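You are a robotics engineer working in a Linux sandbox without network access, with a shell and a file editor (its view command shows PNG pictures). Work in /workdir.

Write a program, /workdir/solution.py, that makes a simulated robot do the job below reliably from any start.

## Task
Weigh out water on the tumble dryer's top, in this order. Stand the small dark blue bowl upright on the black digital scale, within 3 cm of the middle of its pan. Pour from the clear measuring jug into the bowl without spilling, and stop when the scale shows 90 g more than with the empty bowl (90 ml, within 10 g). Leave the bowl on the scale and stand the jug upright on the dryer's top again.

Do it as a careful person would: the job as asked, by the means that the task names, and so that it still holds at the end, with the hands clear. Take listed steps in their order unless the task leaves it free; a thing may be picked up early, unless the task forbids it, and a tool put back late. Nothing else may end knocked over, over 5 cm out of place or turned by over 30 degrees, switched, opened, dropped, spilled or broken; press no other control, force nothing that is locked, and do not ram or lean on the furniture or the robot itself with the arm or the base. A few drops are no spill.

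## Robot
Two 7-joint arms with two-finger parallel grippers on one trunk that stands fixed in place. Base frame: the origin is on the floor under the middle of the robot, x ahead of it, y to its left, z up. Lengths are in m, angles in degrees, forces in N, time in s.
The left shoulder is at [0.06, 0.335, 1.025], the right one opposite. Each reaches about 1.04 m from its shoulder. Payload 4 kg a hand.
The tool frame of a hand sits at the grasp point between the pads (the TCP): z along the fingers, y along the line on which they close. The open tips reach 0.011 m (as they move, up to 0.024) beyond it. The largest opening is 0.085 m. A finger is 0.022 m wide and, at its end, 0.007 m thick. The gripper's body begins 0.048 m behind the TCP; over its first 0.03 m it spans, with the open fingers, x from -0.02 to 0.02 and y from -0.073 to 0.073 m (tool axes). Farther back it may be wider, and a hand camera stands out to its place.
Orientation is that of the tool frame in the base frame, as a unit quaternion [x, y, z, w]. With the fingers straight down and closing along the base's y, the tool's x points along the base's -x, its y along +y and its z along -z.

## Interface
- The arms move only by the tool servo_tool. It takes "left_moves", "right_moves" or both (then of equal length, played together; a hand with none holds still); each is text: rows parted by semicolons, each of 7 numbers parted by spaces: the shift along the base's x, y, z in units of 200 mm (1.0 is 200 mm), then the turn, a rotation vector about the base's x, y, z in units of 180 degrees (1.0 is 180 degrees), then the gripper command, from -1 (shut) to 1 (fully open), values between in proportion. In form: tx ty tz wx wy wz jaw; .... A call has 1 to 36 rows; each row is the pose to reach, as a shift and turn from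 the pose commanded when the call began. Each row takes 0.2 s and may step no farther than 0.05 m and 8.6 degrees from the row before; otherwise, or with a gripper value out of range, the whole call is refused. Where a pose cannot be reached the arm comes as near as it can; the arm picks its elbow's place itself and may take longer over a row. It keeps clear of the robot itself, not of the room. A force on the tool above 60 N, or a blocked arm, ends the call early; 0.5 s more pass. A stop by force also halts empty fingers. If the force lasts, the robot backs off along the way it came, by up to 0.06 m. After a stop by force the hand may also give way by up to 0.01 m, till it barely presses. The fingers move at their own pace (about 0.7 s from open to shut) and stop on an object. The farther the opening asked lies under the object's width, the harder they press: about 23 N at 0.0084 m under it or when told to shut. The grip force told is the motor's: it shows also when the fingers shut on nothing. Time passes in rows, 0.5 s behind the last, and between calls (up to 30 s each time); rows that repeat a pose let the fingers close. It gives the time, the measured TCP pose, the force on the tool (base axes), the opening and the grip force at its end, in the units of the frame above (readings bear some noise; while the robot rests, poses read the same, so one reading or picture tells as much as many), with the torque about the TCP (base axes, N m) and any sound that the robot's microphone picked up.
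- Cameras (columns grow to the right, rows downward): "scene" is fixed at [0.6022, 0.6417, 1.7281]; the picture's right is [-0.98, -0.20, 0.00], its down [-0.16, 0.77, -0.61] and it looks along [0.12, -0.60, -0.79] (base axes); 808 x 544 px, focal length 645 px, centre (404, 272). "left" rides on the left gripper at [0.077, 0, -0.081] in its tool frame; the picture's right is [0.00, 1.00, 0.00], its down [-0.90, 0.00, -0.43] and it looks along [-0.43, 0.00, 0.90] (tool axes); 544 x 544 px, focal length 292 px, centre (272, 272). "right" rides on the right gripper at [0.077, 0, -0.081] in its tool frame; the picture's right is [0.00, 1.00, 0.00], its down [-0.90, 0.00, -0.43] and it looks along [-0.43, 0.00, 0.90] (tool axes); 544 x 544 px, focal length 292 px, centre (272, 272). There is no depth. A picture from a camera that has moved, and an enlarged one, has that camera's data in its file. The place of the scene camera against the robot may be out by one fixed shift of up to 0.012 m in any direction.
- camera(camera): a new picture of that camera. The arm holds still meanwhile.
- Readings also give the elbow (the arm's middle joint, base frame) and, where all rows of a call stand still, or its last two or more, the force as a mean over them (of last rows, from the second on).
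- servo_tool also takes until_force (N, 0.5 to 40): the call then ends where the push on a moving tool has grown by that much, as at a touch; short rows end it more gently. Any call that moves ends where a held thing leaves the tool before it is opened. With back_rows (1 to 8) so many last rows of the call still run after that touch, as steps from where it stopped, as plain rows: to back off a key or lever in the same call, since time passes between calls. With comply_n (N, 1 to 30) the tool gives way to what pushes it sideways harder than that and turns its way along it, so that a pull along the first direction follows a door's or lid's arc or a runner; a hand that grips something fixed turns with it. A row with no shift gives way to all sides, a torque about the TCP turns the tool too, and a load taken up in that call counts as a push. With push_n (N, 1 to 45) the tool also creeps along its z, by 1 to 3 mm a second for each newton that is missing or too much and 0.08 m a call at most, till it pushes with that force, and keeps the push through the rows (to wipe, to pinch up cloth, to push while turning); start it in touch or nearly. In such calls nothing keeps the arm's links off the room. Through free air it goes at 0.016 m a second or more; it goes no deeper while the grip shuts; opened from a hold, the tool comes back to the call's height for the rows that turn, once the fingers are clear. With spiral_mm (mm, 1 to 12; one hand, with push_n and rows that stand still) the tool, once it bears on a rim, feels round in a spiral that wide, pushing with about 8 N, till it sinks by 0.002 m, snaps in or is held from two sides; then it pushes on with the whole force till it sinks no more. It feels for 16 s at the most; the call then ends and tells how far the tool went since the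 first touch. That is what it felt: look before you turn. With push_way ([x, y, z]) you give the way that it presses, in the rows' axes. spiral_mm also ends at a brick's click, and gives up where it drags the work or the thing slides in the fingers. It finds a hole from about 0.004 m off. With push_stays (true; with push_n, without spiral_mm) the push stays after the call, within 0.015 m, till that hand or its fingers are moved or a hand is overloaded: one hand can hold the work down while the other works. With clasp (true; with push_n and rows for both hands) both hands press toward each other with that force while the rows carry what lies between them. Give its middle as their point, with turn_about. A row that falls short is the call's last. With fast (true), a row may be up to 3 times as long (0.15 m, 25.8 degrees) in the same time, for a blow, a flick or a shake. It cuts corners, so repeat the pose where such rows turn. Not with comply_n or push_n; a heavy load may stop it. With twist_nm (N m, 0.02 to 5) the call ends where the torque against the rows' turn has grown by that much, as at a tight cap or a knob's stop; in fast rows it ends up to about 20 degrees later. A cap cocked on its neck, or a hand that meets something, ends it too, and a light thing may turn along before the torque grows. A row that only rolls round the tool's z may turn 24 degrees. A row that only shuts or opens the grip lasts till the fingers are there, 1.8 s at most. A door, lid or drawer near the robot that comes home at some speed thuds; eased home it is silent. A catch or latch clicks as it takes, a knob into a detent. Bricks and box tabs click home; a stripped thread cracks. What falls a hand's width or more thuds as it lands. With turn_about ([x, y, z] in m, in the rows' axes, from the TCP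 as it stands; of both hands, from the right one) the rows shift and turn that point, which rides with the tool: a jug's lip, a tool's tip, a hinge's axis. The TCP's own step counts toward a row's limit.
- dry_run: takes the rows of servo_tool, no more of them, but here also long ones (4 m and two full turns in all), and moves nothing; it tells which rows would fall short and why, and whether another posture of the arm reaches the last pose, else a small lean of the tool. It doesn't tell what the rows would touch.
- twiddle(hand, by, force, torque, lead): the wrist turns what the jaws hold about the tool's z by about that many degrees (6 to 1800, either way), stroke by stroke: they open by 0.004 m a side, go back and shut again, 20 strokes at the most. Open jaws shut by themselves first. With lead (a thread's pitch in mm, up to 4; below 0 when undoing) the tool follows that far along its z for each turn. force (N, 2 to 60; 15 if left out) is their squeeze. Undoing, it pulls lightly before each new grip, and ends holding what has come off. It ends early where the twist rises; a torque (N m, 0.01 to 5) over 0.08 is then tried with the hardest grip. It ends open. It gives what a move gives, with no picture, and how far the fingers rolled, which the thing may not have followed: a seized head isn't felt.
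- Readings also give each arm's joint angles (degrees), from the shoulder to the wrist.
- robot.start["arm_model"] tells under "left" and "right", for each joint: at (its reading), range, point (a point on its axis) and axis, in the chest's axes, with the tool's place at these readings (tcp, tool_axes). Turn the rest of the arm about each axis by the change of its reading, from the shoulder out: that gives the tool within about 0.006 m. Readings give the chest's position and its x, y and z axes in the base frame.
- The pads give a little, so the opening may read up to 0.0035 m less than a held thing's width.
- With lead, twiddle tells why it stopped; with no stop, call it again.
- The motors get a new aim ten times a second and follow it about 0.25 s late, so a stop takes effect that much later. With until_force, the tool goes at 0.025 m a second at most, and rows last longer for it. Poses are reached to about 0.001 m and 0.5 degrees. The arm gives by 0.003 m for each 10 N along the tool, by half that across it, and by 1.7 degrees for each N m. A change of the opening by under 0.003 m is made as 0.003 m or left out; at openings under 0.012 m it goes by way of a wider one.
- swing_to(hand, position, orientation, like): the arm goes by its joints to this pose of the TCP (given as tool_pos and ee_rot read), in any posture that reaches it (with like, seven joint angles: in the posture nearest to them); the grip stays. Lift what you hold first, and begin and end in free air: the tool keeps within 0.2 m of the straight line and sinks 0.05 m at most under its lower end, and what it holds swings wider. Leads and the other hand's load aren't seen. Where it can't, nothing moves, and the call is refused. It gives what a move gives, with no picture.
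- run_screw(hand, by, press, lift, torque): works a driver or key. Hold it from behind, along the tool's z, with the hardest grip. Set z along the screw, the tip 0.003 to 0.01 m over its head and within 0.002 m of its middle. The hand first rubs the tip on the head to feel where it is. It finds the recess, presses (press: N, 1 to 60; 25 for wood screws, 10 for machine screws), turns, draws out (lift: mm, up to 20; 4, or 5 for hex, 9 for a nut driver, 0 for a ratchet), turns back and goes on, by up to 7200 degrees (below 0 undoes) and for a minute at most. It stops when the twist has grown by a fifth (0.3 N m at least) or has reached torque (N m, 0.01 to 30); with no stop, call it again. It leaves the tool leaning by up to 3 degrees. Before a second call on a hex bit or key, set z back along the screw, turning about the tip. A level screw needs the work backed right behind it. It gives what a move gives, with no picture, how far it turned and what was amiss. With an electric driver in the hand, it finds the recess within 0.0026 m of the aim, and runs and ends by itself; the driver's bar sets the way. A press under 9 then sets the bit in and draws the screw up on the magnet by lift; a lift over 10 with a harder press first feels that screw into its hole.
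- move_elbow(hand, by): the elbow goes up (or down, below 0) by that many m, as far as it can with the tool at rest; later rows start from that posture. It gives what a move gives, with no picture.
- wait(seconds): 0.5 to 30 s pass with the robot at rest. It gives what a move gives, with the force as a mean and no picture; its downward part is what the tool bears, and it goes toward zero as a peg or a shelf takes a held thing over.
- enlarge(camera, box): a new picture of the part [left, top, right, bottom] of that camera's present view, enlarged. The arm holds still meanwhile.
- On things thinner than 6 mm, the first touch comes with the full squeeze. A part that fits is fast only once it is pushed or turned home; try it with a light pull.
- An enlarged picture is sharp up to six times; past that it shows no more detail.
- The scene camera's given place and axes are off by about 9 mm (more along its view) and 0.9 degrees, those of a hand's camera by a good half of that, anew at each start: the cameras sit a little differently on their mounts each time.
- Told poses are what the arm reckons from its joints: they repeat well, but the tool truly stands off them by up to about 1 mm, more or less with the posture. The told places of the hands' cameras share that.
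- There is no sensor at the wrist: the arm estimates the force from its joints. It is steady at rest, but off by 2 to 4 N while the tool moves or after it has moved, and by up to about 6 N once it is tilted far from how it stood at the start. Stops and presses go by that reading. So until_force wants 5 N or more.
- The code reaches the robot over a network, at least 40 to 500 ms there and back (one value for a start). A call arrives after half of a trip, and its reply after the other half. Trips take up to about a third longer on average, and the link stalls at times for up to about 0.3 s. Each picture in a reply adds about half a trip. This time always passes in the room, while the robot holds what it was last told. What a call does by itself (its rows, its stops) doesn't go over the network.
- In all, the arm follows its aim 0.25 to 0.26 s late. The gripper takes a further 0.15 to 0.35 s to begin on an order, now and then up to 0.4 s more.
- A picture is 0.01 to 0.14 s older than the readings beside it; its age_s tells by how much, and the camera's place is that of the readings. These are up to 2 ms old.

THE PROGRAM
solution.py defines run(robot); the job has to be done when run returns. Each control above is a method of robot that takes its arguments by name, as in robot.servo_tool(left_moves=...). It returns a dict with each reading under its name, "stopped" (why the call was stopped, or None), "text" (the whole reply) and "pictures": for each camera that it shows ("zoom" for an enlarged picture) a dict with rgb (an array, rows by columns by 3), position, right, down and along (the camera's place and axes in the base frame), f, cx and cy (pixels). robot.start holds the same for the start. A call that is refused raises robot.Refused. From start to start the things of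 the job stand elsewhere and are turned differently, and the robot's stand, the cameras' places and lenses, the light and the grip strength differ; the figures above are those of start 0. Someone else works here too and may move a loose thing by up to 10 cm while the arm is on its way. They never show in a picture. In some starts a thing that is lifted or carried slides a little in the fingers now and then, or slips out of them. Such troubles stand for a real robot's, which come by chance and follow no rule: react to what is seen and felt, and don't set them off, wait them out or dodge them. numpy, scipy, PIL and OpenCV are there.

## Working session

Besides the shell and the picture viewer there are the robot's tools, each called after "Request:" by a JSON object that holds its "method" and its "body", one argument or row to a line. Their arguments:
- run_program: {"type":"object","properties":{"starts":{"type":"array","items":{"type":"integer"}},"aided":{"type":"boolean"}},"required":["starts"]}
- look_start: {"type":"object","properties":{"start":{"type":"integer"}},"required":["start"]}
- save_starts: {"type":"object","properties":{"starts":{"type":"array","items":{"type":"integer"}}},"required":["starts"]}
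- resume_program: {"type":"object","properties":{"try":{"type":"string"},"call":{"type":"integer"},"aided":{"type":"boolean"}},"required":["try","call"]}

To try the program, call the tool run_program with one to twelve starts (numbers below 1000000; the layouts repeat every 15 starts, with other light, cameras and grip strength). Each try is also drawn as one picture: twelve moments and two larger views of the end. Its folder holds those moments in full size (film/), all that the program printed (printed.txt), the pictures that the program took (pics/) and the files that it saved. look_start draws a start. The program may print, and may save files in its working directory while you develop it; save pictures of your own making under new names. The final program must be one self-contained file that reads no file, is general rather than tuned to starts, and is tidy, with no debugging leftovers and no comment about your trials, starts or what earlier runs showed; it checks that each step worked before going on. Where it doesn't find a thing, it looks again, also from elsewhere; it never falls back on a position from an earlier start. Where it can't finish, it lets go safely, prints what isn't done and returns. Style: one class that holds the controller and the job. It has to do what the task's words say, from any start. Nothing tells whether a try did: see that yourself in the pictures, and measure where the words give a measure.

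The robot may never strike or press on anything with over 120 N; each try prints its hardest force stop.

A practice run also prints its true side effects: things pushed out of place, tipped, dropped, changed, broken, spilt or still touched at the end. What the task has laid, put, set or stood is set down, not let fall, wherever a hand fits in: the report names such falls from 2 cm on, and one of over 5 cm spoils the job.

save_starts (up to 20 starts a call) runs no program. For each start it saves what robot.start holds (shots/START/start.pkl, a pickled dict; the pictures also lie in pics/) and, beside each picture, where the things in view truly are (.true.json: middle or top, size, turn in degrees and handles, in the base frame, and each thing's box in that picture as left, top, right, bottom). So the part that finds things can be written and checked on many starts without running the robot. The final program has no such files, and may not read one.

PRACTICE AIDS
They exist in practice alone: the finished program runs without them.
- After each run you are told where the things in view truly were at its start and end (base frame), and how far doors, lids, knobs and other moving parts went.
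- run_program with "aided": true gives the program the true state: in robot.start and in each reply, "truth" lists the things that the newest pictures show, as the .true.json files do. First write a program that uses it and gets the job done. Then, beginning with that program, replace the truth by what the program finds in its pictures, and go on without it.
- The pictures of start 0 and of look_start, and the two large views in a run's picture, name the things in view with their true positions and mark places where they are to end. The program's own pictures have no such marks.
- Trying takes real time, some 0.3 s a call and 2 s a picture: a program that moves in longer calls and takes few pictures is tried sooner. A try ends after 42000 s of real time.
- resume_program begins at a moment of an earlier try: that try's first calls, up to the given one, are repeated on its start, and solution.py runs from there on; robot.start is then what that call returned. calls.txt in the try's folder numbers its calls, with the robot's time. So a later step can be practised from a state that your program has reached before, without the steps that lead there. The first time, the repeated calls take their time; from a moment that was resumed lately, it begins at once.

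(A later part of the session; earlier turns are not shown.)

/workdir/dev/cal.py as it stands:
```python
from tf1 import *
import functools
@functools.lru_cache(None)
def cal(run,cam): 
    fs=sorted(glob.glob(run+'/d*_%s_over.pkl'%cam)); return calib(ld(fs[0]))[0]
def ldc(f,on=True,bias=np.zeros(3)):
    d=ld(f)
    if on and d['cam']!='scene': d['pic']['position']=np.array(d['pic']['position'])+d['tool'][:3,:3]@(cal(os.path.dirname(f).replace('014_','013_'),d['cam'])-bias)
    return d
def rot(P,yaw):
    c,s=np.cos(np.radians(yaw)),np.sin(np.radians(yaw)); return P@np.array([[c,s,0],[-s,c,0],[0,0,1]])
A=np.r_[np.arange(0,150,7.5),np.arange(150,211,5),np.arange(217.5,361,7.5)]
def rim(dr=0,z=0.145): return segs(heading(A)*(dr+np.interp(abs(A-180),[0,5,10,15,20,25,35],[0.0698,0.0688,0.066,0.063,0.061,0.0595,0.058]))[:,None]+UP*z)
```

View /workdir/runs/019_start50/film.png

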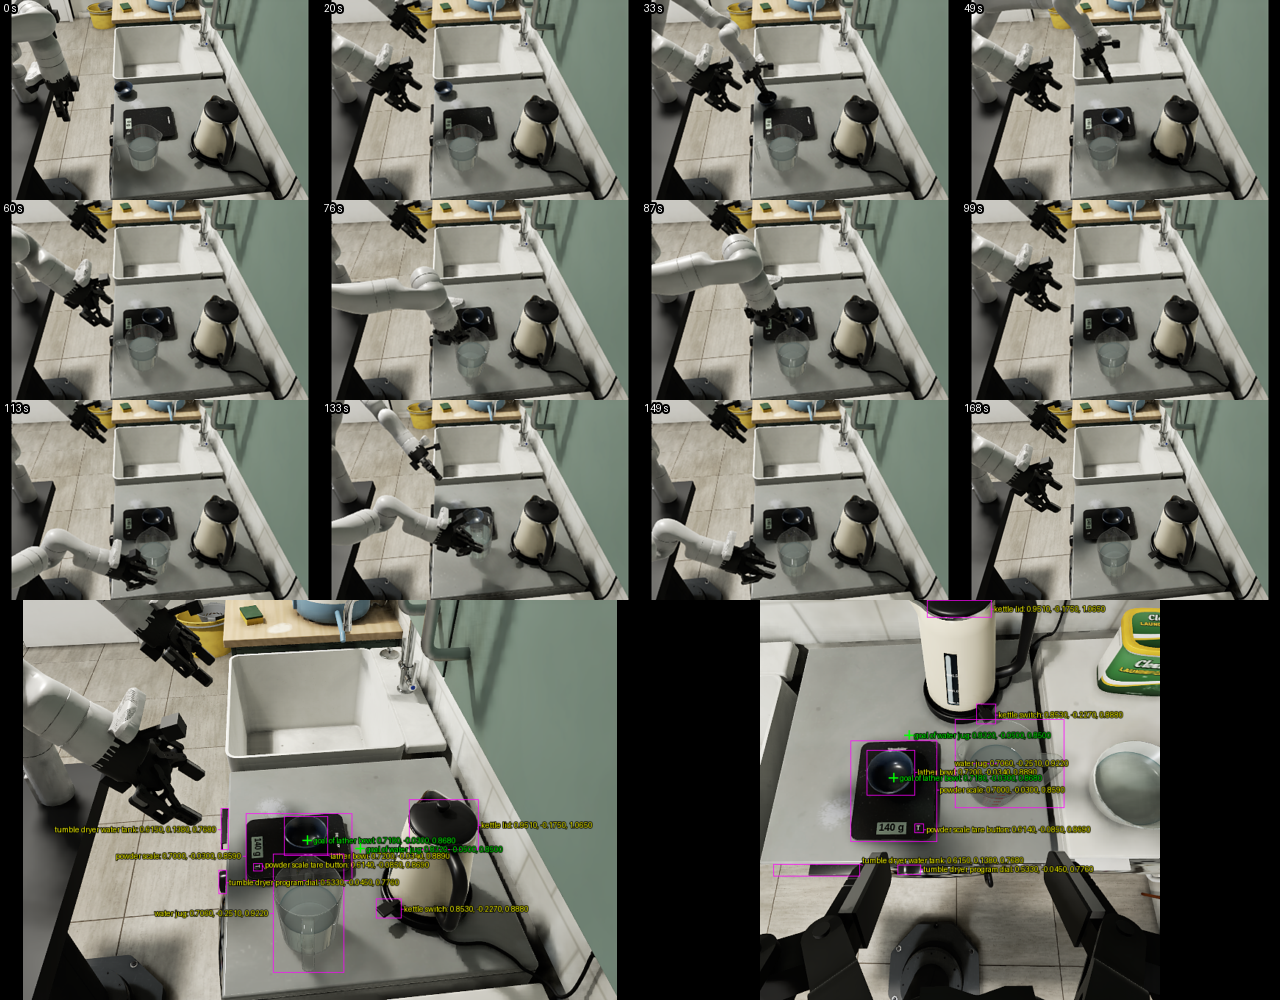

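```bash
cd /workdir; cp dev/final.py solution.py; cmp dev/final.py solution.py; grep -n "truth\|open(\|pickle" solution.py
```

```text
(no output)
```

Request:
{"method": "run_program", "body": {
  "starts": [100,101,102,103,104,105,106,107,108,109,110,111]
}}

```text
start 100: the program ran to its end; ended at 152 s after 100 calls; force stops 0; side effects: none; picture: runs/020_start100/film.png
truly, at the start (base frame, m): lather bowl middle [0.981, 0.244, 0.871], turned 141.0 degrees; powder scale pan top [0.818, 0.02, 0.868], turned -90.0 degrees; water jug middle [0.83, -0.209, 0.922], turned -137.0 degrees; tumble dryer top top [0.932, 0.0, 0.85], turned -90.0 degrees; powder scale tare button middle [0.714, -0.035, 0.869], slid to -0.0 (shut 0.0, open 0.002); tumble dryer power button middle [0.641, -0.15, 0.76], slid to -0.0 (shut 0.0, open 0.002)
truly, at the end (base frame, m): lather bowl middle [0.817, 0.018, 0.889], turned 142.0 degrees; powder scale pan top [0.818, 0.02, 0.868], turned -90.0 degrees; water jug middle [0.8, -0.199, 0.922], turned -87.0 degrees; tumble dryer top top [0.932, 0.0, 0.85], turned -90.0 degrees; powder scale tare button middle [0.714, -0.035, 0.869], slid to -0.0 (shut 0.0, open 0.002); tumble dryer start button middle [0.641, -0.255, 0.76], slid to -0.0 (shut 0.0, open 0.002); powder scale middle [0.8, 0.02, 0.859], turned -90.0 degrees; tumble dryer water tank middle [0.715, 0.188, 0.768], slid to 0.0 (shut 0.0, open 0.2)
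truly, parts that move: powder scale tare button slides from 0 (shut) to 2 (open) mm: -0 at the start, -0 to -0 on the way, -0 at the end; tumble dryer power button slides from 0 (shut) to 2 (open) mm: -0 at the start, -0 to -0 on the way, -0 at the end; tumble dryer water tank slides from 0 (shut) to 200 (open) mm: 0 at the start, 0 to 0 on the way, 0 at the end; tumble dryer start button slides from 0 (shut) to 2 (open) mm: -0 at the start, -0 to -0 on the way, -0 at the end; kettle lid turns from 0 (shut) to 82 (open) degrees: -0 at the start, -0 to -0 on the way, -0 at the end; tumble dryer program dial turns from 0 (shut) to 315 (open) degrees: 0 at the start, 0 to 0 on the way, 0 at the end; kettle switch turns from 0 (shut) to 14 (open) degrees: 0 at the start, 0 to 0 on the way, 0 at the end; washing machine soap drawer slides from 0 (shut) to 200 (open) mm: 0 at the start, 0 to 0 on the way, 0 at the end
Done: the bowl stands on the scale with 89 g of water, and the jug stands on the dryer.

start 101: the program ran to its end; ended at 183 s after 117 calls; force stops 0; side effects: none; picture: runs/020_start101/film.png
truly, at the start (base frame, m): lather bowl middle [0.859, 0.218, 0.871], turned -175.0 degrees; powder scale pan top [0.768, 0.07, 0.868], turned -90.0 degrees; water jug middle [0.749, -0.139, 0.922], turned 73.0 degrees; tumble dryer top top [0.882, 0.05, 0.85], turned -90.0 degrees; powder scale tare button middle [0.664, 0.015, 0.869], slid to -0.0 (shut 0.0, open 0.002)
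truly, at the end (base frame, m): lather bowl middle [0.77, 0.065, 0.889], turned -172.0 degrees; powder scale pan top [0.768, 0.07, 0.868], turned -90.0 degrees; water jug middle [0.753, -0.153, 0.922], turned -75.0 degrees; tumble dryer top top [0.882, 0.05, 0.85], turned -90.0 degrees; powder scale tare button middle [0.664, 0.015, 0.869], slid to -0.0 (shut 0.0, open 0.002); powder scale middle [0.75, 0.07, 0.859], turned -90.0 degrees; tumble dryer start button middle [0.591, -0.205, 0.76], slid to -0.0 (shut 0.0, open 0.002); tumble dryer program dial middle [0.583, 0.055, 0.776], turned to 0.0 degrees (shut 0.0, open 315.0); tumble dryer power button middle [0.591, -0.1, 0.76], slid to -0.0 (shut 0.0, open 0.002); vinegar bowl middle [0.74, -0.41, 0.876], turned -90.0 degrees; tumble dryer water tank middle [0.665, 0.238, 0.768], slid to 0.0 (shut 0.0, open 0.2)
truly, parts that move: powder scale tare button slides from 0 (shut) to 2 (open) mm: -0 at the start, -0 to -0 on the way, -0 at the end; tumble dryer program dial turns from 0 (shut) to 315 (open) degrees: 0 at the start, 0 to 0 on the way, 0 at the end; tumble dryer water tank slides from 0 (shut) to 200 (open) mm: 0 at the start, 0 to 0 on the way, 0 at the end; tumble dryer start button slides from 0 (shut) to 2 (open) mm: -0 at the start, -0 to -0 on the way, -0 at the end; tumble dryer power button slides from 0 (shut) to 2 (open) mm: -0 at the start, -0 to -0 on the way, -0 at the end; kettle lid turns from 0 (shut) to 82 (open) degrees: -0 at the start, -0 to -0 on the way, -0 at the end; kettle switch turns from 0 (shut) to 14 (open) degrees: 0 at the start, 0 to 0 on the way, 0 at the end; washing machine soap drawer slides from 0 (shut) to 200 (open) mm: 0 at the start, 0 to 0 on the way, 0 at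 the end
Done: the bowl stands on the scale with 89 g of water, and the jug stands on the dryer.

start 102: the program ran to its end; ended at 121 s after 64 calls; force stops 0; side effects: none; picture: runs/020_start102/film.png
truly, at the start (base frame, m): lather bowl middle [0.938, 0.156, 0.871], turned 145.0 degrees; powder scale pan top [0.768, 0.02, 0.868], turned -90.0 degrees; water jug middle [0.762, -0.222, 0.922], turned 82.0 degrees; tumble dryer top top [0.882, 0.0, 0.85], turned -90.0 degrees
truly, at the end (base frame, m): lather bowl middle [1.0, 0.093, 0.871], turned 145.0 degrees; powder scale pan top [0.768, 0.02, 0.868], turned -90.0 degrees; water jug middle [0.762, -0.222, 0.922], turned 82.0 degrees; tumble dryer top top [0.882, 0.0, 0.85], turned -90.0 degrees; powder scale tare button middle [0.664, -0.035, 0.869], slid to -0.0 (shut 0.0, open 0.002); powder scale middle [0.75, 0.02, 0.859], turned -90.0 degrees; tumble dryer power button middle [0.591, -0.15, 0.76], slid to -0.0 (shut 0.0, open 0.002); tumble dryer water tank middle [0.665, 0.188, 0.768], slid to 0.0 (shut 0.0, open 0.2); tumble dryer program dial middle [0.583, 0.005, 0.776], turned to 0.0 degrees (shut 0.0, open 315.0)
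truly, parts that move: powder scale tare button slides from 0 (shut) to 2 (open) mm: -0 at the start, -0 to -0 on the way, -0 at the end; tumble dryer water tank slides from 0 (shut) to 200 (open) mm: 0 at the start, 0 to 0 on the way, 0 at the end; tumble dryer program dial turns from 0 (shut) to 315 (open) degrees: 0 at the start, 0 to 0 on the way, 0 at the end; tumble dryer power button slides from 0 (shut) to 2 (open) mm: -0 at the start, -0 to -0 on the way, -0 at the end; tumble dryer start button slides from 0 (shut) to 2 (open) mm: -0 at the start, -0 to -0 on the way, -0 at the end; kettle lid turns from 0 (shut) to 82 (open) degrees: -0 at the start, -0 to -0 on the way, -0 at the end; kettle switch turns from 0 (shut) to 14 (open) degrees: 0 at the start, 0 to 0 on the way, 0 at the end; cold tap turns from 0 (shut) to 85 (open) degrees: 0 at the start, 0 to 0 on the way, 0 at the end
Not done: the bowl could not be stood on the scale; 0 g of 90 g are weighed out.

start 103: the program ran to its end; ended at 178 s after 100 calls; force stops 0; side effects: none; picture: runs/020_start103/film.png
truly, at the start (base frame, m): lather bowl middle [0.858, 0.247, 0.871], turned -118.0 degrees; powder scale pan top [0.768, 0.02, 0.868], turned -90.0 degrees; water jug middle [0.676, -0.19, 0.922], turned 154.0 degrees; tumble dryer top top [0.882, 0.0, 0.85], turned -90.0 degrees; powder scale tare button middle [0.664, -0.035, 0.869], slid to -0.0 (shut 0.0, open 0.002); tumble dryer program dial middle [0.583, 0.005, 0.776], turned to 0.0 degrees (shut 0.0, open 315.0); tumble dryer water tank middle [0.665, 0.188, 0.768], slid to 0.0 (shut 0.0, open 0.2); powder scale middle [0.75, 0.02, 0.859], turned -90.0 degrees
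truly, at the end (base frame, m): lather bowl middle [0.77, 0.019, 0.889], turned -115.0 degrees; powder scale pan top [0.768, 0.02, 0.868], turned -90.0 degrees; water jug middle [0.748, -0.205, 0.922], turned -102.0 degrees; tumble dryer top top [0.882, 0.0, 0.85], turned -90.0 degrees; powder scale tare button middle [0.664, -0.035, 0.869], slid to -0.0 (shut 0.0, open 0.002); powder scale middle [0.75, 0.02, 0.859], turned -90.0 degrees; tumble dryer water tank middle [0.665, 0.188, 0.768], slid to 0.0 (shut 0.0, open 0.2); tumble dryer program dial middle [0.583, 0.005, 0.776], turned to 0.0 degrees (shut 0.0, open 315.0)
truly, parts that move: powder scale tare button slides from 0 (shut) to 2 (open) mm: -0 at the start, -0 to -0 on the way, -0 at the end; tumble dryer program dial turns from 0 (shut) to 315 (open) degrees: 0 at the start, 0 to 0 on the way, 0 at the end; tumble dryer water tank slides from 0 (shut) to 200 (open) mm: 0 at the start, 0 to 0 on the way, 0 at the end; tumble dryer power button slides from 0 (shut) to 2 (open) mm: -0 at the start, -0 to -0 on the way, -0 at the end; tumble dryer start button slides from 0 (shut) to 2 (open) mm: -0 at the start, -0 to -0 on the way, -0 at the end; cold tap turns from 0 (shut) to 85 (open) degrees: 0 at the start, 0 to 0 on the way, 0 at the end; kettle switch turns from 0 (shut) to 14 (open) degrees: 0 at the start, 0 to 0 on the way, 0 at the end; kettle lid turns from 0 (shut) to 82 (open) degrees: -0 at the start, -0 to -0 on the way, -0 at the end
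Done: the bowl stands on the scale with 90 g of water, and the jug stands on the dryer.

start 104: the program ran to its end; ended at 124 s after 83 calls; force stops 0; side effects: none; picture: runs/020_start104/film.png
truly, at the start (base frame, m): lather bowl middle [0.985, 0.159, 0.871], turned -9.0 degrees; powder scale pan top [0.768, 0.07, 0.868], turned -90.0 degrees; water jug middle [0.801, -0.182, 0.922], turned -89.0 degrees; tumble dryer top top [0.882, 0.05, 0.85], turned -90.0 degrees; powder scale tare button middle [0.664, 0.015, 0.869], slid to -0.0 (shut 0.0, open 0.002); tumble dryer program dial middle [0.583, 0.055, 0.776], turned to 0.0 degrees (shut 0.0, open 315.0)
truly, at the end (base frame, m): lather bowl middle [0.769, 0.065, 0.889], turned -7.0 degrees; powder scale pan top [0.768, 0.07, 0.868], turned -90.0 degrees; water jug middle [0.801, -0.178, 0.922], turned -88.0 degrees; tumble dryer top top [0.882, 0.05, 0.85], turned -90.0 degrees; powder scale tare button middle [0.664, 0.015, 0.869], slid to -0.0 (shut 0.0, open 0.002); powder scale middle [0.75, 0.07, 0.859], turned -90.0 degrees; tumble dryer start button middle [0.591, -0.205, 0.76], slid to -0.0 (shut 0.0, open 0.002); tumble dryer program dial middle [0.583, 0.055, 0.776], turned to 0.0 degrees (shut 0.0, open 315.0); vinegar bowl middle [0.74, -0.41, 0.876], turned -90.0 degrees; tumble dryer water tank middle [0.665, 0.238, 0.768], slid to 0.0 (shut 0.0, open 0.2)
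truly, parts that move: powder scale tare button slides from 0 (shut) to 2 (open) mm: -0 at the start, -0 to -0 on the way, -0 at the end; tumble dryer program dial turns from 0 (shut) to 315 (open) degrees: 0 at the start, 0 to 0 on the way, 0 at the end; tumble dryer water tank slides from 0 (shut) to 200 (open) mm: 0 at the start, 0 to 0 on the way, 0 at the end; tumble dryer start button slides from 0 (shut) to 2 (open) mm: -0 at the start, -0 to -0 on the way, -0 at the end; tumble dryer power button slides from 0 (shut) to 2 (open) mm: -0 at the start, -0 to -0 on the way, -0 at the end; kettle lid turns from 0 (shut) to 82 (open) degrees: -0 at the start, -0 to -0 on the way, -0 at the end; kettle switch turns from 0 (shut) to 14 (open) degrees: 0 at the start, 0 to 0 on the way, 0 at the end; cold tap turns from 0 (shut) to 85 (open) degrees: 0 at the start, 0 to 0 on the way, 0 at the end
Done: the bowl stands on the scale with 90 g of water, and the jug stands on the dryer.

start 105: the program ran to its end; ended at 155 s after 100 calls; force stops 0; side effects: none; picture: runs/020_start105/film.png
truly, at the start (base frame, m): lather bowl middle [0.884, 0.25, 0.871], turned -145.0 degrees; powder scale pan top [0.768, 0.07, 0.868], turned -90.0 degrees; water jug middle [0.741, -0.163, 0.922], turned 62.0 degrees; tumble dryer top top [0.882, 0.05, 0.85], turned -90.0 degrees; powder scale tare button middle [0.664, 0.015, 0.869], slid to -0.0 (shut 0.0, open 0.002); tumble dryer program dial middle [0.583, 0.055, 0.776], turned to 0.0 degrees (shut 0.0, open 315.0); tumble dryer water tank middle [0.665, 0.238, 0.768], slid to 0.0 (shut 0.0, open 0.2)
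truly, at the end (base frame, m): lather bowl middle [0.772, 0.068, 0.889], turned -142.0 degrees; powder scale pan top [0.768, 0.07, 0.868], turned -90.0 degrees; water jug middle [0.753, -0.152, 0.922], turned -57.0 degrees; tumble dryer top top [0.882, 0.05, 0.85], turned -90.0 degrees; powder scale tare button middle [0.664, 0.015, 0.869], slid to -0.0 (shut 0.0, open 0.002); powder scale middle [0.75, 0.07, 0.859], turned -90.0 degrees; tumble dryer start button middle [0.591, -0.205, 0.76], slid to -0.0 (shut 0.0, open 0.002); tumble dryer program dial middle [0.583, 0.055, 0.776], turned to 0.0 degrees (shut 0.0, open 315.0); vinegar bowl middle [0.74, -0.41, 0.876], turned -90.0 degrees; tumble dryer water tank middle [0.665, 0.238, 0.768], slid to 0.0 (shut 0.0, open 0.2)
truly, parts that move: powder scale tare button slides from 0 (shut) to 2 (open) mm: -0 at the start, -0 to -0 on the way, -0 at the end; tumble dryer program dial turns from 0 (shut) to 315 (open) degrees: 0 at the start, 0 to 0 on the way, 0 at the end; tumble dryer water tank slides from 0 (shut) to 200 (open) mm: 0 at the start, 0 to 0 on the way, 0 at the end; tumble dryer start button slides from 0 (shut) to 2 (open) mm: -0 at the start, -0 to -0 on the way, -0 at the end; tumble dryer power button slides from 0 (shut) to 2 (open) mm: -0 at the start, -0 to -0 on the way, -0 at the end; kettle lid turns from 0 (shut) to 82 (open) degrees: -0 at the start, -0 to -0 on the way, -0 at the end; kettle switch turns from 0 (shut) to 14 (open) degrees: 0 at the start, 0 to 0 on the way, 0 at the end; cold tap turns from 0 (shut) to 85 (open) degrees: 0 at the start, 0 to 0 on the way, 0 at the end
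Done: the bowl stands on the scale with 88 g of water, and the jug stands on the dryer.

start 106: the program ran to its end; ended at 122 s after 77 calls; force stops 0; side effects: none; picture: runs/020_start106/film.png
truly, at the start (base frame, m): lather bowl middle [0.695, 0.184, 0.871], turned -60.0 degrees; powder scale pan top [0.768, 0.02, 0.868], turned -90.0 degrees; water jug middle [0.686, -0.235, 0.922], turned -84.0 degrees; tumble dryer top top [0.882, 0.0, 0.85], turned -90.0 degrees; powder scale tare button middle [0.664, -0.035, 0.869], slid to -0.0 (shut 0.0, open 0.002); tumble dryer power button middle [0.591, -0.15, 0.76], slid to -0.0 (shut 0.0, open 0.002); tumble dryer start button middle [0.591, -0.255, 0.76], slid to -0.0 (shut 0.0, open 0.002)
truly, at the end (base frame, m): lather bowl middle [0.773, 0.019, 0.889], turned -56.0 degrees; powder scale pan top [0.768, 0.02, 0.868], turned -90.0 degrees; water jug middle [0.688, -0.232, 0.922], turned -81.0 degrees; tumble dryer top top [0.882, 0.0, 0.85], turned -90.0 degrees; powder scale tare button middle [0.664, -0.035, 0.869], slid to -0.0 (shut 0.0, open 0.002); powder scale middle [0.75, 0.02, 0.859], turned -90.0 degrees; tumble dryer start button middle [0.591, -0.255, 0.76], slid to -0.0 (shut 0.0, open 0.002); tumble dryer water tank middle [0.665, 0.188, 0.768], slid to 0.0 (shut 0.0, open 0.2); tumble dryer program dial middle [0.583, 0.005, 0.776], turned to 0.0 degrees (shut 0.0, open 315.0)
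truly, parts that move: powder scale tare button slides from 0 (shut) to 2 (open) mm: -0 at the start, -0 to -0 on the way, -0 at the end; tumble dryer power button slides from 0 (shut) to 2 (open) mm: -0 at the start, -0 to -0 on the way, -0 at the end; tumble dryer start button slides from 0 (shut) to 2 (open) mm: -0 at the start, -0 to -0 on the way, -0 at the end; tumble dryer water tank slides from 0 (shut) to 200 (open) mm: 0 at the start, 0 to 0 on the way, 0 at the end; tumble dryer program dial turns from 0 (shut) to 315 (open) degrees: 0 at the start, 0 to 0 on the way, 0 at the end; kettle switch turns from 0 (shut) to 14 (open) degrees: 0 at the start, 0 to 0 on the way, 0 at the end; kettle lid turns from 0 (shut) to 82 (open) degrees: -0 at the start, -0 to -0 on the way, -0 at the end; washing machine soap drawer slides from 0 (shut) to 200 (open) mm: 0 at the start, 0 to 0 on the way, 0 at the end
Done: the bowl stands on the scale with 90 g of water, and the jug stands on the dryer.

start 107: the program ran to its end; ended at 224 s after 111 calls; force stops 0; side effects: none; picture: runs/020_start107/film.png
truly, at the start (base frame, m): lather bowl middle [0.674, 0.222, 0.871], turned 96.0 degrees; powder scale pan top [0.768, 0.07, 0.868], turned -90.0 degrees; water jug middle [0.711, -0.179, 0.922], turned 94.0 degrees; tumble dryer top top [0.882, 0.05, 0.85], turned -90.0 degrees; powder scale tare button middle [0.664, 0.015, 0.869], slid to -0.0 (shut 0.0, open 0.002); tumble dryer power button middle [0.591, -0.1, 0.76], slid to -0.0 (shut 0.0, open 0.002); tumble dryer start button middle [0.591, -0.205, 0.76], slid to -0.0 (shut 0.0, open 0.002); tumble dryer program dial middle [0.583, 0.055, 0.776], turned to 0.0 degrees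 (shut 0.0, open 315.0); powder scale middle [0.75, 0.07, 0.859], turned -90.0 degrees
truly, at the end (base frame, m): lather bowl middle [0.766, 0.064, 0.889], turned 99.0 degrees; powder scale pan top [0.768, 0.07, 0.868], turned -90.0 degrees; water jug middle [0.752, -0.152, 0.922], turned -91.0 degrees; tumble dryer top top [0.882, 0.05, 0.85], turned -90.0 degrees; powder scale tare button middle [0.664, 0.015, 0.869], slid to -0.0 (shut 0.0, open 0.002); powder scale middle [0.75, 0.07, 0.859], turned -90.0 degrees; tumble dryer program dial middle [0.583, 0.055, 0.776], turned to 0.0 degrees (shut 0.0, open 315.0); vinegar bowl middle [0.74, -0.41, 0.876], turned -90.0 degrees; tumble dryer water tank middle [0.665, 0.238, 0.768], slid to 0.0 (shut 0.0, open 0.2)
truly, parts that move: powder scale tare button slides from 0 (shut) to 2 (open) mm: -0 at the start, -0 to -0 on the way, -0 at the end; tumble dryer power button slides from 0 (shut) to 2 (open) mm: -0 at the start, -0 to -0 on the way, -0 at the end; tumble dryer start button slides from 0 (shut) to 2 (open) mm: -0 at the start, -0 to -0 on the way, -0 at the end; tumble dryer program dial turns from 0 (shut) to 315 (open) degrees: 0 at the start, 0 to 0 on the way, 0 at the end; tumble dryer water tank slides from 0 (shut) to 200 (open) mm: 0 at the start, 0 to 0 on the way, 0 at the end; kettle switch turns from 0 (shut) to 14 (open) degrees: 0 at the start, 0 to 0 on the way, 0 at the end; kettle lid turns from 0 (shut) to 82 (open) degrees: -0 at the start, -0 to -0 on the way, -0 at the end; washing machine soap drawer slides from 0 (shut) to 200 (open) mm: 0 at the start, 0 to 0 on the way, 0 at the end
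Done: the bowl stands on the scale with 88 g of water, and the jug stands on the dryer.

start 108: the program ran to its end; ended at 167 s after 94 calls; force stops 0; side effects: none; picture: runs/020_start108/film.png
truly, at the start (base frame, m): lather bowl middle [0.859, 0.158, 0.871], turned 59.0 degrees; powder scale pan top [0.768, -0.03, 0.868], turned -90.0 degrees; water jug middle [0.766, -0.252, 0.922], turned -167.0 degrees; tumble dryer top top [0.882, -0.05, 0.85], turned -90.0 degrees; powder scale tare button middle [0.664, -0.085, 0.869], slid to -0.0 (shut 0.0, open 0.002); tumble dryer program dial middle [0.583, -0.045, 0.776], turned to 0.0 degrees (shut 0.0, open 315.0); tumble dryer power button middle [0.591, -0.2, 0.76], slid to -0.0 (shut 0.0, open 0.002); powder scale middle [0.75, -0.03, 0.859], turned -90.0 degrees; tumble dryer start button middle [0.591, -0.305, 0.76], slid to -0.0 (shut 0.0, open 0.002); tumble dryer water tank middle [0.665, 0.138, 0.768], slid to 0.0 (shut 0.0, open 0.2)
truly, at the end (base frame, m): lather bowl middle [0.768, -0.033, 0.889], turned 62.0 degrees; powder scale pan top [0.768, -0.03, 0.868], turned -90.0 degrees; water jug middle [0.753, -0.25, 0.922], turned -87.0 degrees; tumble dryer top top [0.882, -0.05, 0.85], turned -90.0 degrees; powder scale tare button middle [0.664, -0.085, 0.869], slid to -0.0 (shut 0.0, open 0.002); powder scale middle [0.75, -0.03, 0.859], turned -90.0 degrees; tumble dryer program dial middle [0.583, -0.045, 0.776], turned to 0.0 degrees (shut 0.0, open 315.0); tumble dryer water tank middle [0.665, 0.138, 0.768], slid to 0.0 (shut 0.0, open 0.2)
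truly, parts that move: powder scale tare button slides from 0 (shut) to 2 (open) mm: -0 at the start, -0 to -0 on the way, -0 at the end; tumble dryer program dial turns from 0 (shut) to 315 (open) degrees: 0 at the start, 0 to 0 on the way, 0 at the end; tumble dryer power button slides from 0 (shut) to 2 (open) mm: -0 at the start, -0 to -0 on the way, -0 at the end; tumble dryer start button slides from 0 (shut) to 2 (open) mm: -0 at the start, -0 to -0 on the way, -0 at the end; tumble dryer water tank slides from 0 (shut) to 200 (open) mm: 0 at the start, 0 to 0 on the way, 0 at the end; kettle lid turns from 0 (shut) to 82 (open) degrees: -0 at the start, -0 to -0 on the way, -0 at the end; cold tap turns from 0 (shut) to 85 (open) degrees: 0 at the start, 0 to 0 on the way, 0 at the end; kettle switch turns from 0 (shut) to 14 (open) degrees: 0 at the start, 0 to 0 on the way, 0 at the end
Done: the bowl stands on the scale with 88 g of water, and the jug stands on the dryer.

start 109: the program ran to its end; ended at 191 s after 98 calls; force stops 0; side effects: none; picture: runs/020_start109/film.png
truly, at the start (base frame, m): lather bowl middle [0.833, 0.22, 0.871], turned -9.0 degrees; powder scale pan top [0.768, 0.07, 0.868], turned -90.0 degrees; water jug middle [0.789, -0.174, 0.922], turned -149.0 degrees; tumble dryer top top [0.882, 0.05, 0.85], turned -90.0 degrees; powder scale tare button middle [0.664, 0.015, 0.869], slid to -0.0 (shut 0.0, open 0.002); tumble dryer start button middle [0.591, -0.205, 0.76], slid to -0.0 (shut 0.0, open 0.002); tumble dryer power button middle [0.591, -0.1, 0.76], slid to -0.0 (shut 0.0, open 0.002)
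truly, at the end (base frame, m): lather bowl middle [0.769, 0.069, 0.889], turned -7.0 degrees; powder scale pan top [0.768, 0.07, 0.868], turned -90.0 degrees; water jug middle [0.753, -0.156, 0.922], turned -84.0 degrees; tumble dryer top top [0.882, 0.05, 0.85], turned -90.0 degrees; powder scale tare button middle [0.664, 0.015, 0.869], slid to -0.0 (shut 0.0, open 0.002); powder scale middle [0.75, 0.07, 0.859], turned -90.0 degrees; tumble dryer start button middle [0.591, -0.205, 0.76], slid to -0.0 (shut 0.0, open 0.002); tumble dryer program dial middle [0.583, 0.055, 0.776], turned to 0.0 degrees (shut 0.0, open 315.0); vinegar bowl middle [0.74, -0.41, 0.876], turned -90.0 degrees; tumble dryer water tank middle [0.665, 0.238, 0.768], slid to 0.0 (shut 0.0, open 0.2)
truly, parts that move: powder scale tare button slides from 0 (shut) to 2 (open) mm: -0 at the start, -0 to -0 on the way, -0 at the end; tumble dryer start button slides from 0 (shut) to 2 (open) mm: -0 at the start, -0 to -0 on the way, -0 at the end; tumble dryer power button slides from 0 (shut) to 2 (open) mm: -0 at the start, -0 to -0 on the way, -0 at the end; tumble dryer program dial turns from 0 (shut) to 315 (open) degrees: 0 at the start, 0 to 0 on the way, 0 at the end; tumble dryer water tank slides from 0 (shut) to 200 (open) mm: 0 at the start, 0 to 0 on the way, 0 at the end; kettle lid turns from 0 (shut) to 82 (open) degrees: -0 at the start, -0 to -0 on the way, -0 at the end; kettle switch turns from 0 (shut) to 14 (open) degrees: 0 at the start, 0 to 0 on the way, 0 at the end; washing machine soap drawer slides from 0 (shut) to 200 (open) mm: 0 at the start, 0 to 0 on the way, 0 at the end
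Done: the bowl stands on the scale with 91 g of water, and the jug stands on the dryer.

start 110: the program ran to its end; ended at 159 s after 94 calls; force stops 0; side effects: none; picture: runs/020_start110/film.png
truly, at the start (base frame, m): lather bowl middle [0.595, 0.187, 0.871], turned 29.0 degrees; powder scale pan top [0.718, -0.03, 0.868], turned -90.0 degrees; water jug middle [0.654, -0.209, 0.922], turned -176.0 degrees; tumble dryer top top [0.832, -0.05, 0.85], turned -90.0 degrees; powder scale tare button middle [0.614, -0.085, 0.869], slid to -0.0 (shut 0.0, open 0.002)
truly, at the end (base frame, m): lather bowl middle [0.718, -0.031, 0.889], turned 30.0 degrees; powder scale pan top [0.718, -0.03, 0.868], turned -90.0 degrees; water jug middle [0.702, -0.248, 0.922], turned -87.0 degrees; tumble dryer top top [0.832, -0.05, 0.85], turned -90.0 degrees; powder scale tare button middle [0.614, -0.085, 0.869], slid to -0.0 (shut 0.0, open 0.002); powder scale middle [0.7, -0.03, 0.859], turned -90.0 degrees; tumble dryer water tank middle [0.615, 0.138, 0.768], slid to 0.0 (shut 0.0, open 0.2); kettle lid middle [0.951, -0.176, 1.065], turned to -0.0 degrees (shut 0.0, open 82.0); tumble dryer program dial middle [0.533, -0.045, 0.776], turned to 0.0 degrees (shut 0.0, open 315.0); kettle switch middle [0.853, -0.228, 0.888], turned to 0.0 degrees (shut 0.0, open 14.0)
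truly, parts that move: powder scale tare button slides from 0 (shut) to 2 (open) mm: -0 at the start, -0 to -0 on the way, -0 at the end; tumble dryer water tank slides from 0 (shut) to 200 (open) mm: 0 at the start, 0 to 0 on the way, 0 at the end; tumble dryer power button slides from 0 (shut) to 2 (open) mm: -0 at the start, -0 to -0 on the way, -0 at the end; kettle lid turns from 0 (shut) to 82 (open) degrees: -0 at the start, -0 to -0 on the way, -0 at the end; tumble dryer program dial turns from 0 (shut) to 315 (open) degrees: 0 at the start, 0 to 0 on the way, 0 at the end; kettle switch turns from 0 (shut) to 14 (open) degrees: 0 at the start, 0 to 0 on the way, 0 at the end; tumble dryer start button slides from 0 (shut) to 2 (open) mm: -0 at the start, -0 to -0 on the way, -0 at the end; washing machine soap drawer slides from 0 (shut) to 200 (open) mm: 0 at the start, 0 to 0 on the way, 0 at the end
Done: the bowl stands on the scale with 91 g of water, and the jug stands on the dryer.

start 111: the program ran to its end; ended at 152 s after 100 calls; force stops 0; side effects: none; picture: runs/020_start111/film.png
truly, at the start (base frame, m): lather bowl middle [0.845, 0.205, 0.871], turned -120.0 degrees; powder scale pan top [0.818, 0.02, 0.868], turned -90.0 degrees; water jug middle [0.805, -0.199, 0.922], turned -150.0 degrees; tumble dryer top top [0.932, 0.0, 0.85], turned -90.0 degrees; powder scale tare button middle [0.714, -0.035, 0.869], slid to -0.0 (shut 0.0, open 0.002); tumble dryer power button middle [0.641, -0.15, 0.76], slid to -0.0 (shut 0.0, open 0.002); tumble dryer start button middle [0.641, -0.255, 0.76], slid to -0.0 (shut 0.0, open 0.002)
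truly, at the end (base frame, m): lather bowl middle [0.823, 0.014, 0.889], turned -117.0 degrees; powder scale pan top [0.818, 0.02, 0.868], turned -90.0 degrees; water jug middle [0.794, -0.197, 0.922], turned -90.0 degrees; tumble dryer top top [0.932, 0.0, 0.85], turned -90.0 degrees; powder scale tare button middle [0.714, -0.035, 0.869], slid to -0.0 (shut 0.0, open 0.002); powder scale middle [0.8, 0.02, 0.859], turned -90.0 degrees; tumble dryer water tank middle [0.715, 0.188, 0.768], slid to 0.0 (shut 0.0, open 0.2); tumble dryer program dial middle [0.633, 0.005, 0.776], turned to 0.0 degrees (shut 0.0, open 315.0)
truly, parts that move: powder scale tare button slides from 0 (shut) to 2 (open) mm: -0 at the start, -0 to -0 on the way, -0 at the end; tumble dryer power button slides from 0 (shut) to 2 (open) mm: -0 at the start, -0 to -0 on the way, -0 at the end; tumble dryer start button slides from 0 (shut) to 2 (open) mm: -0 at the start, -0 to -0 on the way, -0 at the end; tumble dryer water tank slides from 0 (shut) to 200 (open) mm: 0 at the start, 0 to 0 on the way, 0 at the end; tumble dryer program dial turns from 0 (shut) to 315 (open) degrees: 0 at the start, 0 to 0 on the way, 0 at the end; kettle switch turns from 0 (shut) to 14 (open) degrees: 0 at the start, 0 to 0 on the way, 0 at the end; kettle lid turns from 0 (shut) to 82 (open) degrees: -0 at the start, -0 to -0 on the way, -0 at the end; washing machine soap drawer slides from 0 (shut) to 200 (open) mm: 0 at the start, 0 to 0 on the way, 0 at the end
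Done: the bowl stands on the scale with 85 g of water, and the jug stands on the dryer.
```

```bash
cd /workdir; cat runs/020_start102/calls.txt | tr '\n' ';' | cut -c1-2500; ls runs/020_start102/pics | head -100 | tr '\n' ' '
```

```text
1 10.2 s swing_to;2 10.4 s camera;3 20.5 s swing_to;4 20.7 s camera;5 21.1 s camera;6 21.5 s enlarge;7 21.8 s enlarge;8 22.4 s dry_run;9 26.3 s servo_tool;10 26.6 s camera;11 27.6 s servo_tool;12 27.8 s camera;13 31.1 s servo_tool;14 33.3 s servo_tool;15 35.4 s servo_tool;16 37.0 s servo_tool;17 39.6 s servo_tool;18 42.7 s servo_tool;19 47.5 s swing_to;20 47.7 s camera;21 48.0 s enlarge;22 48.4 s enlarge;23 49.0 s dry_run;24 53.1 s servo_tool;25 53.3 s camera;26 55.4 s servo_tool;27 57.5 s servo_tool;28 61.7 s swing_to;29 61.9 s camera;30 62.3 s enlarge;31 62.6 s enlarge;32 63.3 s dry_run;33 67.5 s servo_tool;34 67.7 s camera;35 69.7 s servo_tool;36 72.0 s servo_tool;37 76.2 s swing_to;38 76.4 s camera;39 76.8 s enlarge;40 77.1 s enlarge;41 77.7 s dry_run;42 82.0 s servo_tool;43 82.2 s camera;44 84.8 s servo_tool;45 87.8 s servo_tool;46 92.0 s swing_to;47 92.2 s camera;48 92.6 s enlarge;49 93.1 s enlarge;50 93.7 s dry_run;51 97.8 s servo_tool;52 98.0 s camera;53 100.0 s servo_tool;54 102.3 s servo_tool;55 106.6 s swing_to;56 106.8 s camera;57 107.2 s enlarge;58 107.5 s enlarge;59 108.1 s dry_run;60 112.4 s servo_tool;61 112.6 s camera;62 114.4 s servo_tool;63 116.5 s servo_tool;64 120.7 s swing_to;
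000_left.json 000_left.png 000_right.json 000_right.png 000_scene.json 000_scene.png 003_left.json 003_left.png 006_right.json 006_right.png 007_left.json 007_left.png 008_zoom.json 008_zoom.png 009_zoom.json 009_zoom.png 013_left.json 013_left.png 015_left.json 015_left.png 026_left.json 026_left.png 027_zoom.json 027_zoom.png 028_zoom.json 028_zoom.png 032_left.json 032_left.png 037_left.json 037_left.png 038_zoom.json 038_zoom.png 039_zoom.json 039_zoom.png 043_left.json 043_left.png 048_left.json 048_left.png 049_zoom.json 049_zoom.png 050_zoom.json 050_zoom.png 054_left.json 054_left.png 059_left.json 059_left.png 060_zoom.json 060_zoom.png 061_zoom.json 061_zoom.png 065_left.json 065_left.png 071_left.json 071_left.png 072_zoom.json 072_zoom.png 073_zoom.json 073_zoom.png 077_left.json 077_left.png 
```

View /workdir/runs/020_start102/film.png

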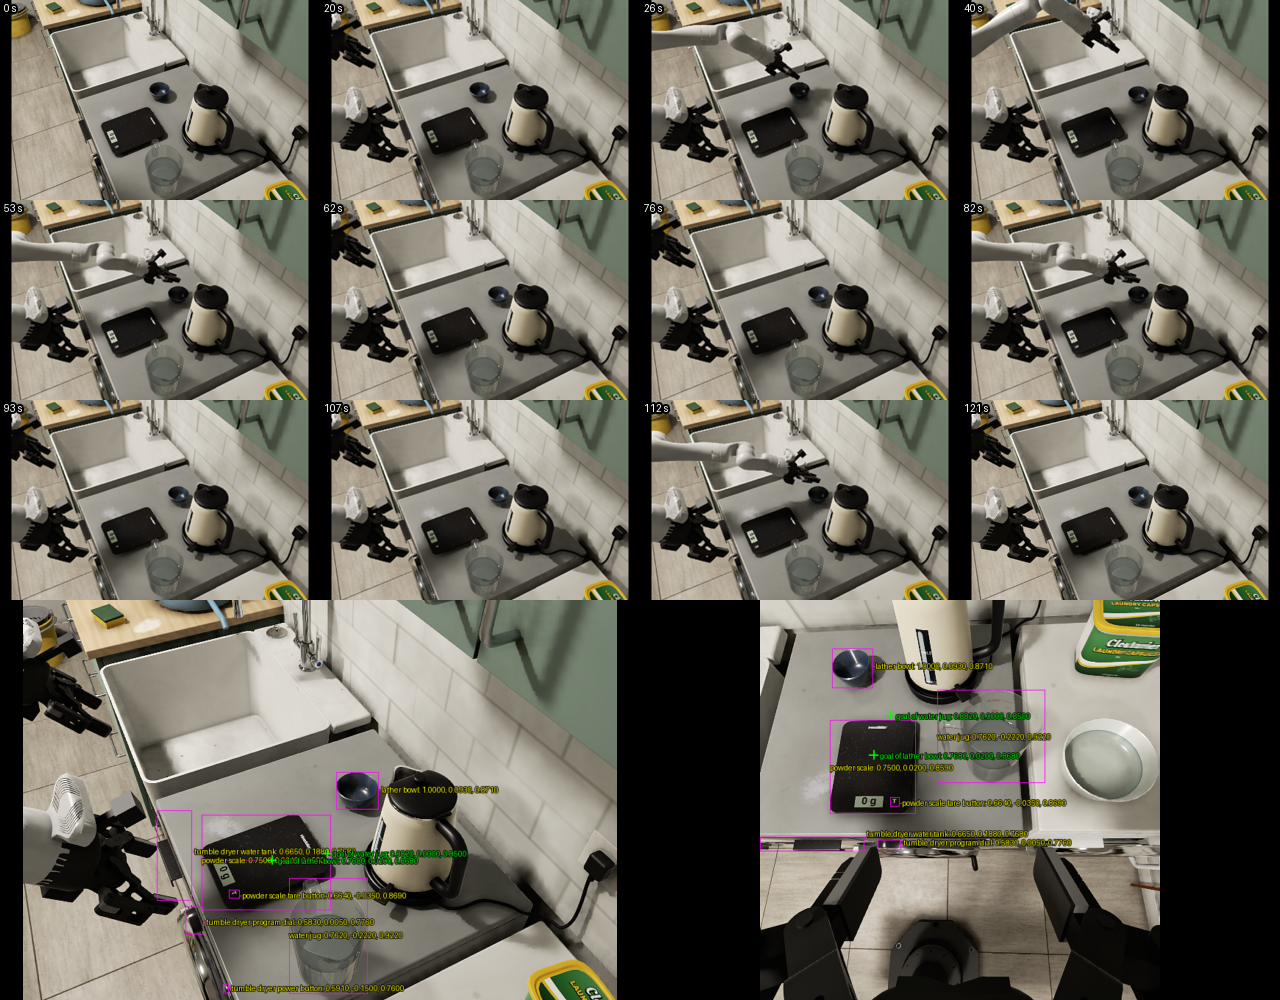

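```bash
cd /workdir; cat runs/020_start102/pics/032_left.json; cat > dev/t102.py <<'E'
import sys,json; sys.path.insert(0,'/workdir/dev')
import numpy as np, cv2, final as F
from PIL import Image
def load(p):
    j=json.load(open(p+'.json')); j['rgb']=np.array(Image.open(p+'.png').convert('RGB')); j['position']=np.array(j['position']); return j
d='/workdir/runs/020_start102/pics/'
ims=[np.array(Image.open(d+n+'_left.png').convert('RGB')) for n in('015','032','043')]
Image.fromarray(np.hstack(ims)).save('/workdir/dev/v102.png')
E
python dev/t102.py; cat dev/pc.py; cat dev/tfin.py
```

```text
{"position": [0.9676, 0.1632, 1.0594], "right": [-0.0828, -0.9675, 0.2386], "down": [-0.8518, -0.0555, -0.5209], "along": [0.5173, -0.2464, -0.8196], "f": 292.1, "cx": 272.0, "cy": 272.0, "age_s": 0.048}from util import *
import time
UP=np.array([0.,0.,1.]); TOP=0.85; PAN=0.868
def heading(deg):
    a=np.radians(deg); return np.stack([np.cos(a),np.sin(a),0*a],-1)
def proj(pic,P):
    v=(np.asarray(P,np.float32)-np.float32(pic['position']))@np.float32([pic['right'],pic['down'],pic['along']]).T
    return v[...,:2]*(np.float32(pic['f'])/np.maximum(v[...,2:],1e-3))+np.float32([pic['cx']-0.5,pic['cy']-0.5])
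def sample(im,uv):
    out=cv2.remap(im,uv.reshape(-1,uv.shape[-2],2),None,cv2.INTER_LINEAR); return out.reshape(uv.shape[:-1]+im.shape[2:])
def tones(pic):
    lg=np.log(cv2.GaussianBlur(pic['rgb'].astype(np.float32),(0,0),0.7)+12); blue=lg[...,2]-lg[...,0]
    return lg.mean(2),blue-np.median(blue)
def edges(pic,eps=0.012,wc=2.0):
    light,blue=tones(pic); num=0; den=eps**2
    for ch in (light,wc*blue):
        g=(cv2.Sobel(ch,cv2.CV_32F,1,0)+1j*cv2.Sobel(ch,cv2.CV_32F,0,1))/8; num=num+g*g; den=den+np.abs(g)**2
    q=-num/den; return np.dstack([q.real,q.imag]).astype(np.float32)
def support(field,pic,curves,places):
    uv=proj(pic,places[:,None,None]+curves).reshape(len(places),-1,2,2)
    q=sample(field,uv.mean(2)); t=uv[:,:,1]-uv[:,:,0]
    return ((q[...,0]*(t[...,0]**2-t[...,1]**2)+q[...,1]*2*t[...,0]*t[...,1])/((t**2).sum(-1)+1e-9))
def segs(P): return np.stack([P[:-1],P[1:]],1)
def ring(r,z,n=48): return segs(heading(np.linspace(0,360,n+1))*r/np.cos(np.pi/n)+UP*z)
def grid(c,span,step):
    a=np.arange(-span,span+1e-9,step); X,Y=np.meshgrid(a,a); return np.asarray(c)+np.stack([X.ravel(),Y.ravel(),0*X.ravel()],-1)
def blur(field,pic,at,m): return cv2.GaussianBlur(field,(0,0),max(0.5,m*pic['f']/np.linalg.norm(at-pic['position'])))
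def files(tag,runs='01[23]*'): return sorted(glob.glob('../runs/%s/d*_%s.pkl'%(runs,tag)))
def name(f): return f.split('/')[-2][9:]+':'+f.split('/')[-1][1:4]
def jugtruth(d):
    t=d['truth']['water jug']; o=np.array(t['centre'])-0.0135*heading(t['yaw']); o[2]=TOP; return o,t['yaw']
def line(a,b,n=6): return segs(np.linspace(a,b,n+1))
def cube(c,span,step):
    ax=[np.arange(-s,s+1e-9,step) for s in np.broadcast_to(span,3)]
    return np.asarray(c)+np.stack(np.meshgrid(*ax),-1).reshape(-1,3)
def search(field,pic,curves,near,span,steps):
    for step in steps:
        pl=cube(near,span,step); s=support(blur(field,pic,near+curves.mean((0,1)),step*0.6),pic,curves,pl).mean(1); near=pl[s.argmax()]; span=np.minimum(span,step*1.5)
    return near,s.max()
import final as F, numpy as np, time
from cal import files, ldc, ld, name, jugtruth
def P(d): return F.analysed(dict(d['pic'],position=np.asarray(d['pic']['position']),tool=d['tool']))
for f in files('right_over')[::5]:
    d=ld(f); t=time.process_time(); p=P(d); e=F.find_pads(p); d=ldc(f); p=P(d); D=F.find_display(p); S=D@F.pose([0.104,0,0])
    print(name(f),(e*1000).round(1),S[:3,3],F.azimuth(S[:3,0]).round(1),F.read_display(p,D),F.find_bowl(p,S),F.find_jug(p)-jugtruth(d)[0],round(time.process_time()-t,2))
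for f in files('right_jug')[::3]:
    d=ldc(f); p=P(d); o,y=jugtruth(d); J,l=F.measure_jug(p,o+[0.004,-0.003,0]); print(name(f),((J[:3,3]-o)*1000).round(1),round(F.wrap(F.azimuth(J[:3,0])-y),1),round(l,4))
exec(open('a1lib.py').read()); w=W.__new__(W)
for a in ((30,20),(200,-50)): print(np.abs(w.pinch(np.zeros(3),a[0],0.041,0.043,14,a[1],0.022)-F.rim_pinch(a[0],a[1],0.041,0.043,14,0.022)).max())
print(np.abs(w.view(np.array([.5,.1,1.3]),[.6,.1,.85])-F.viewing([.5,.1,1.3],[.6,.1,.85])).max())
```

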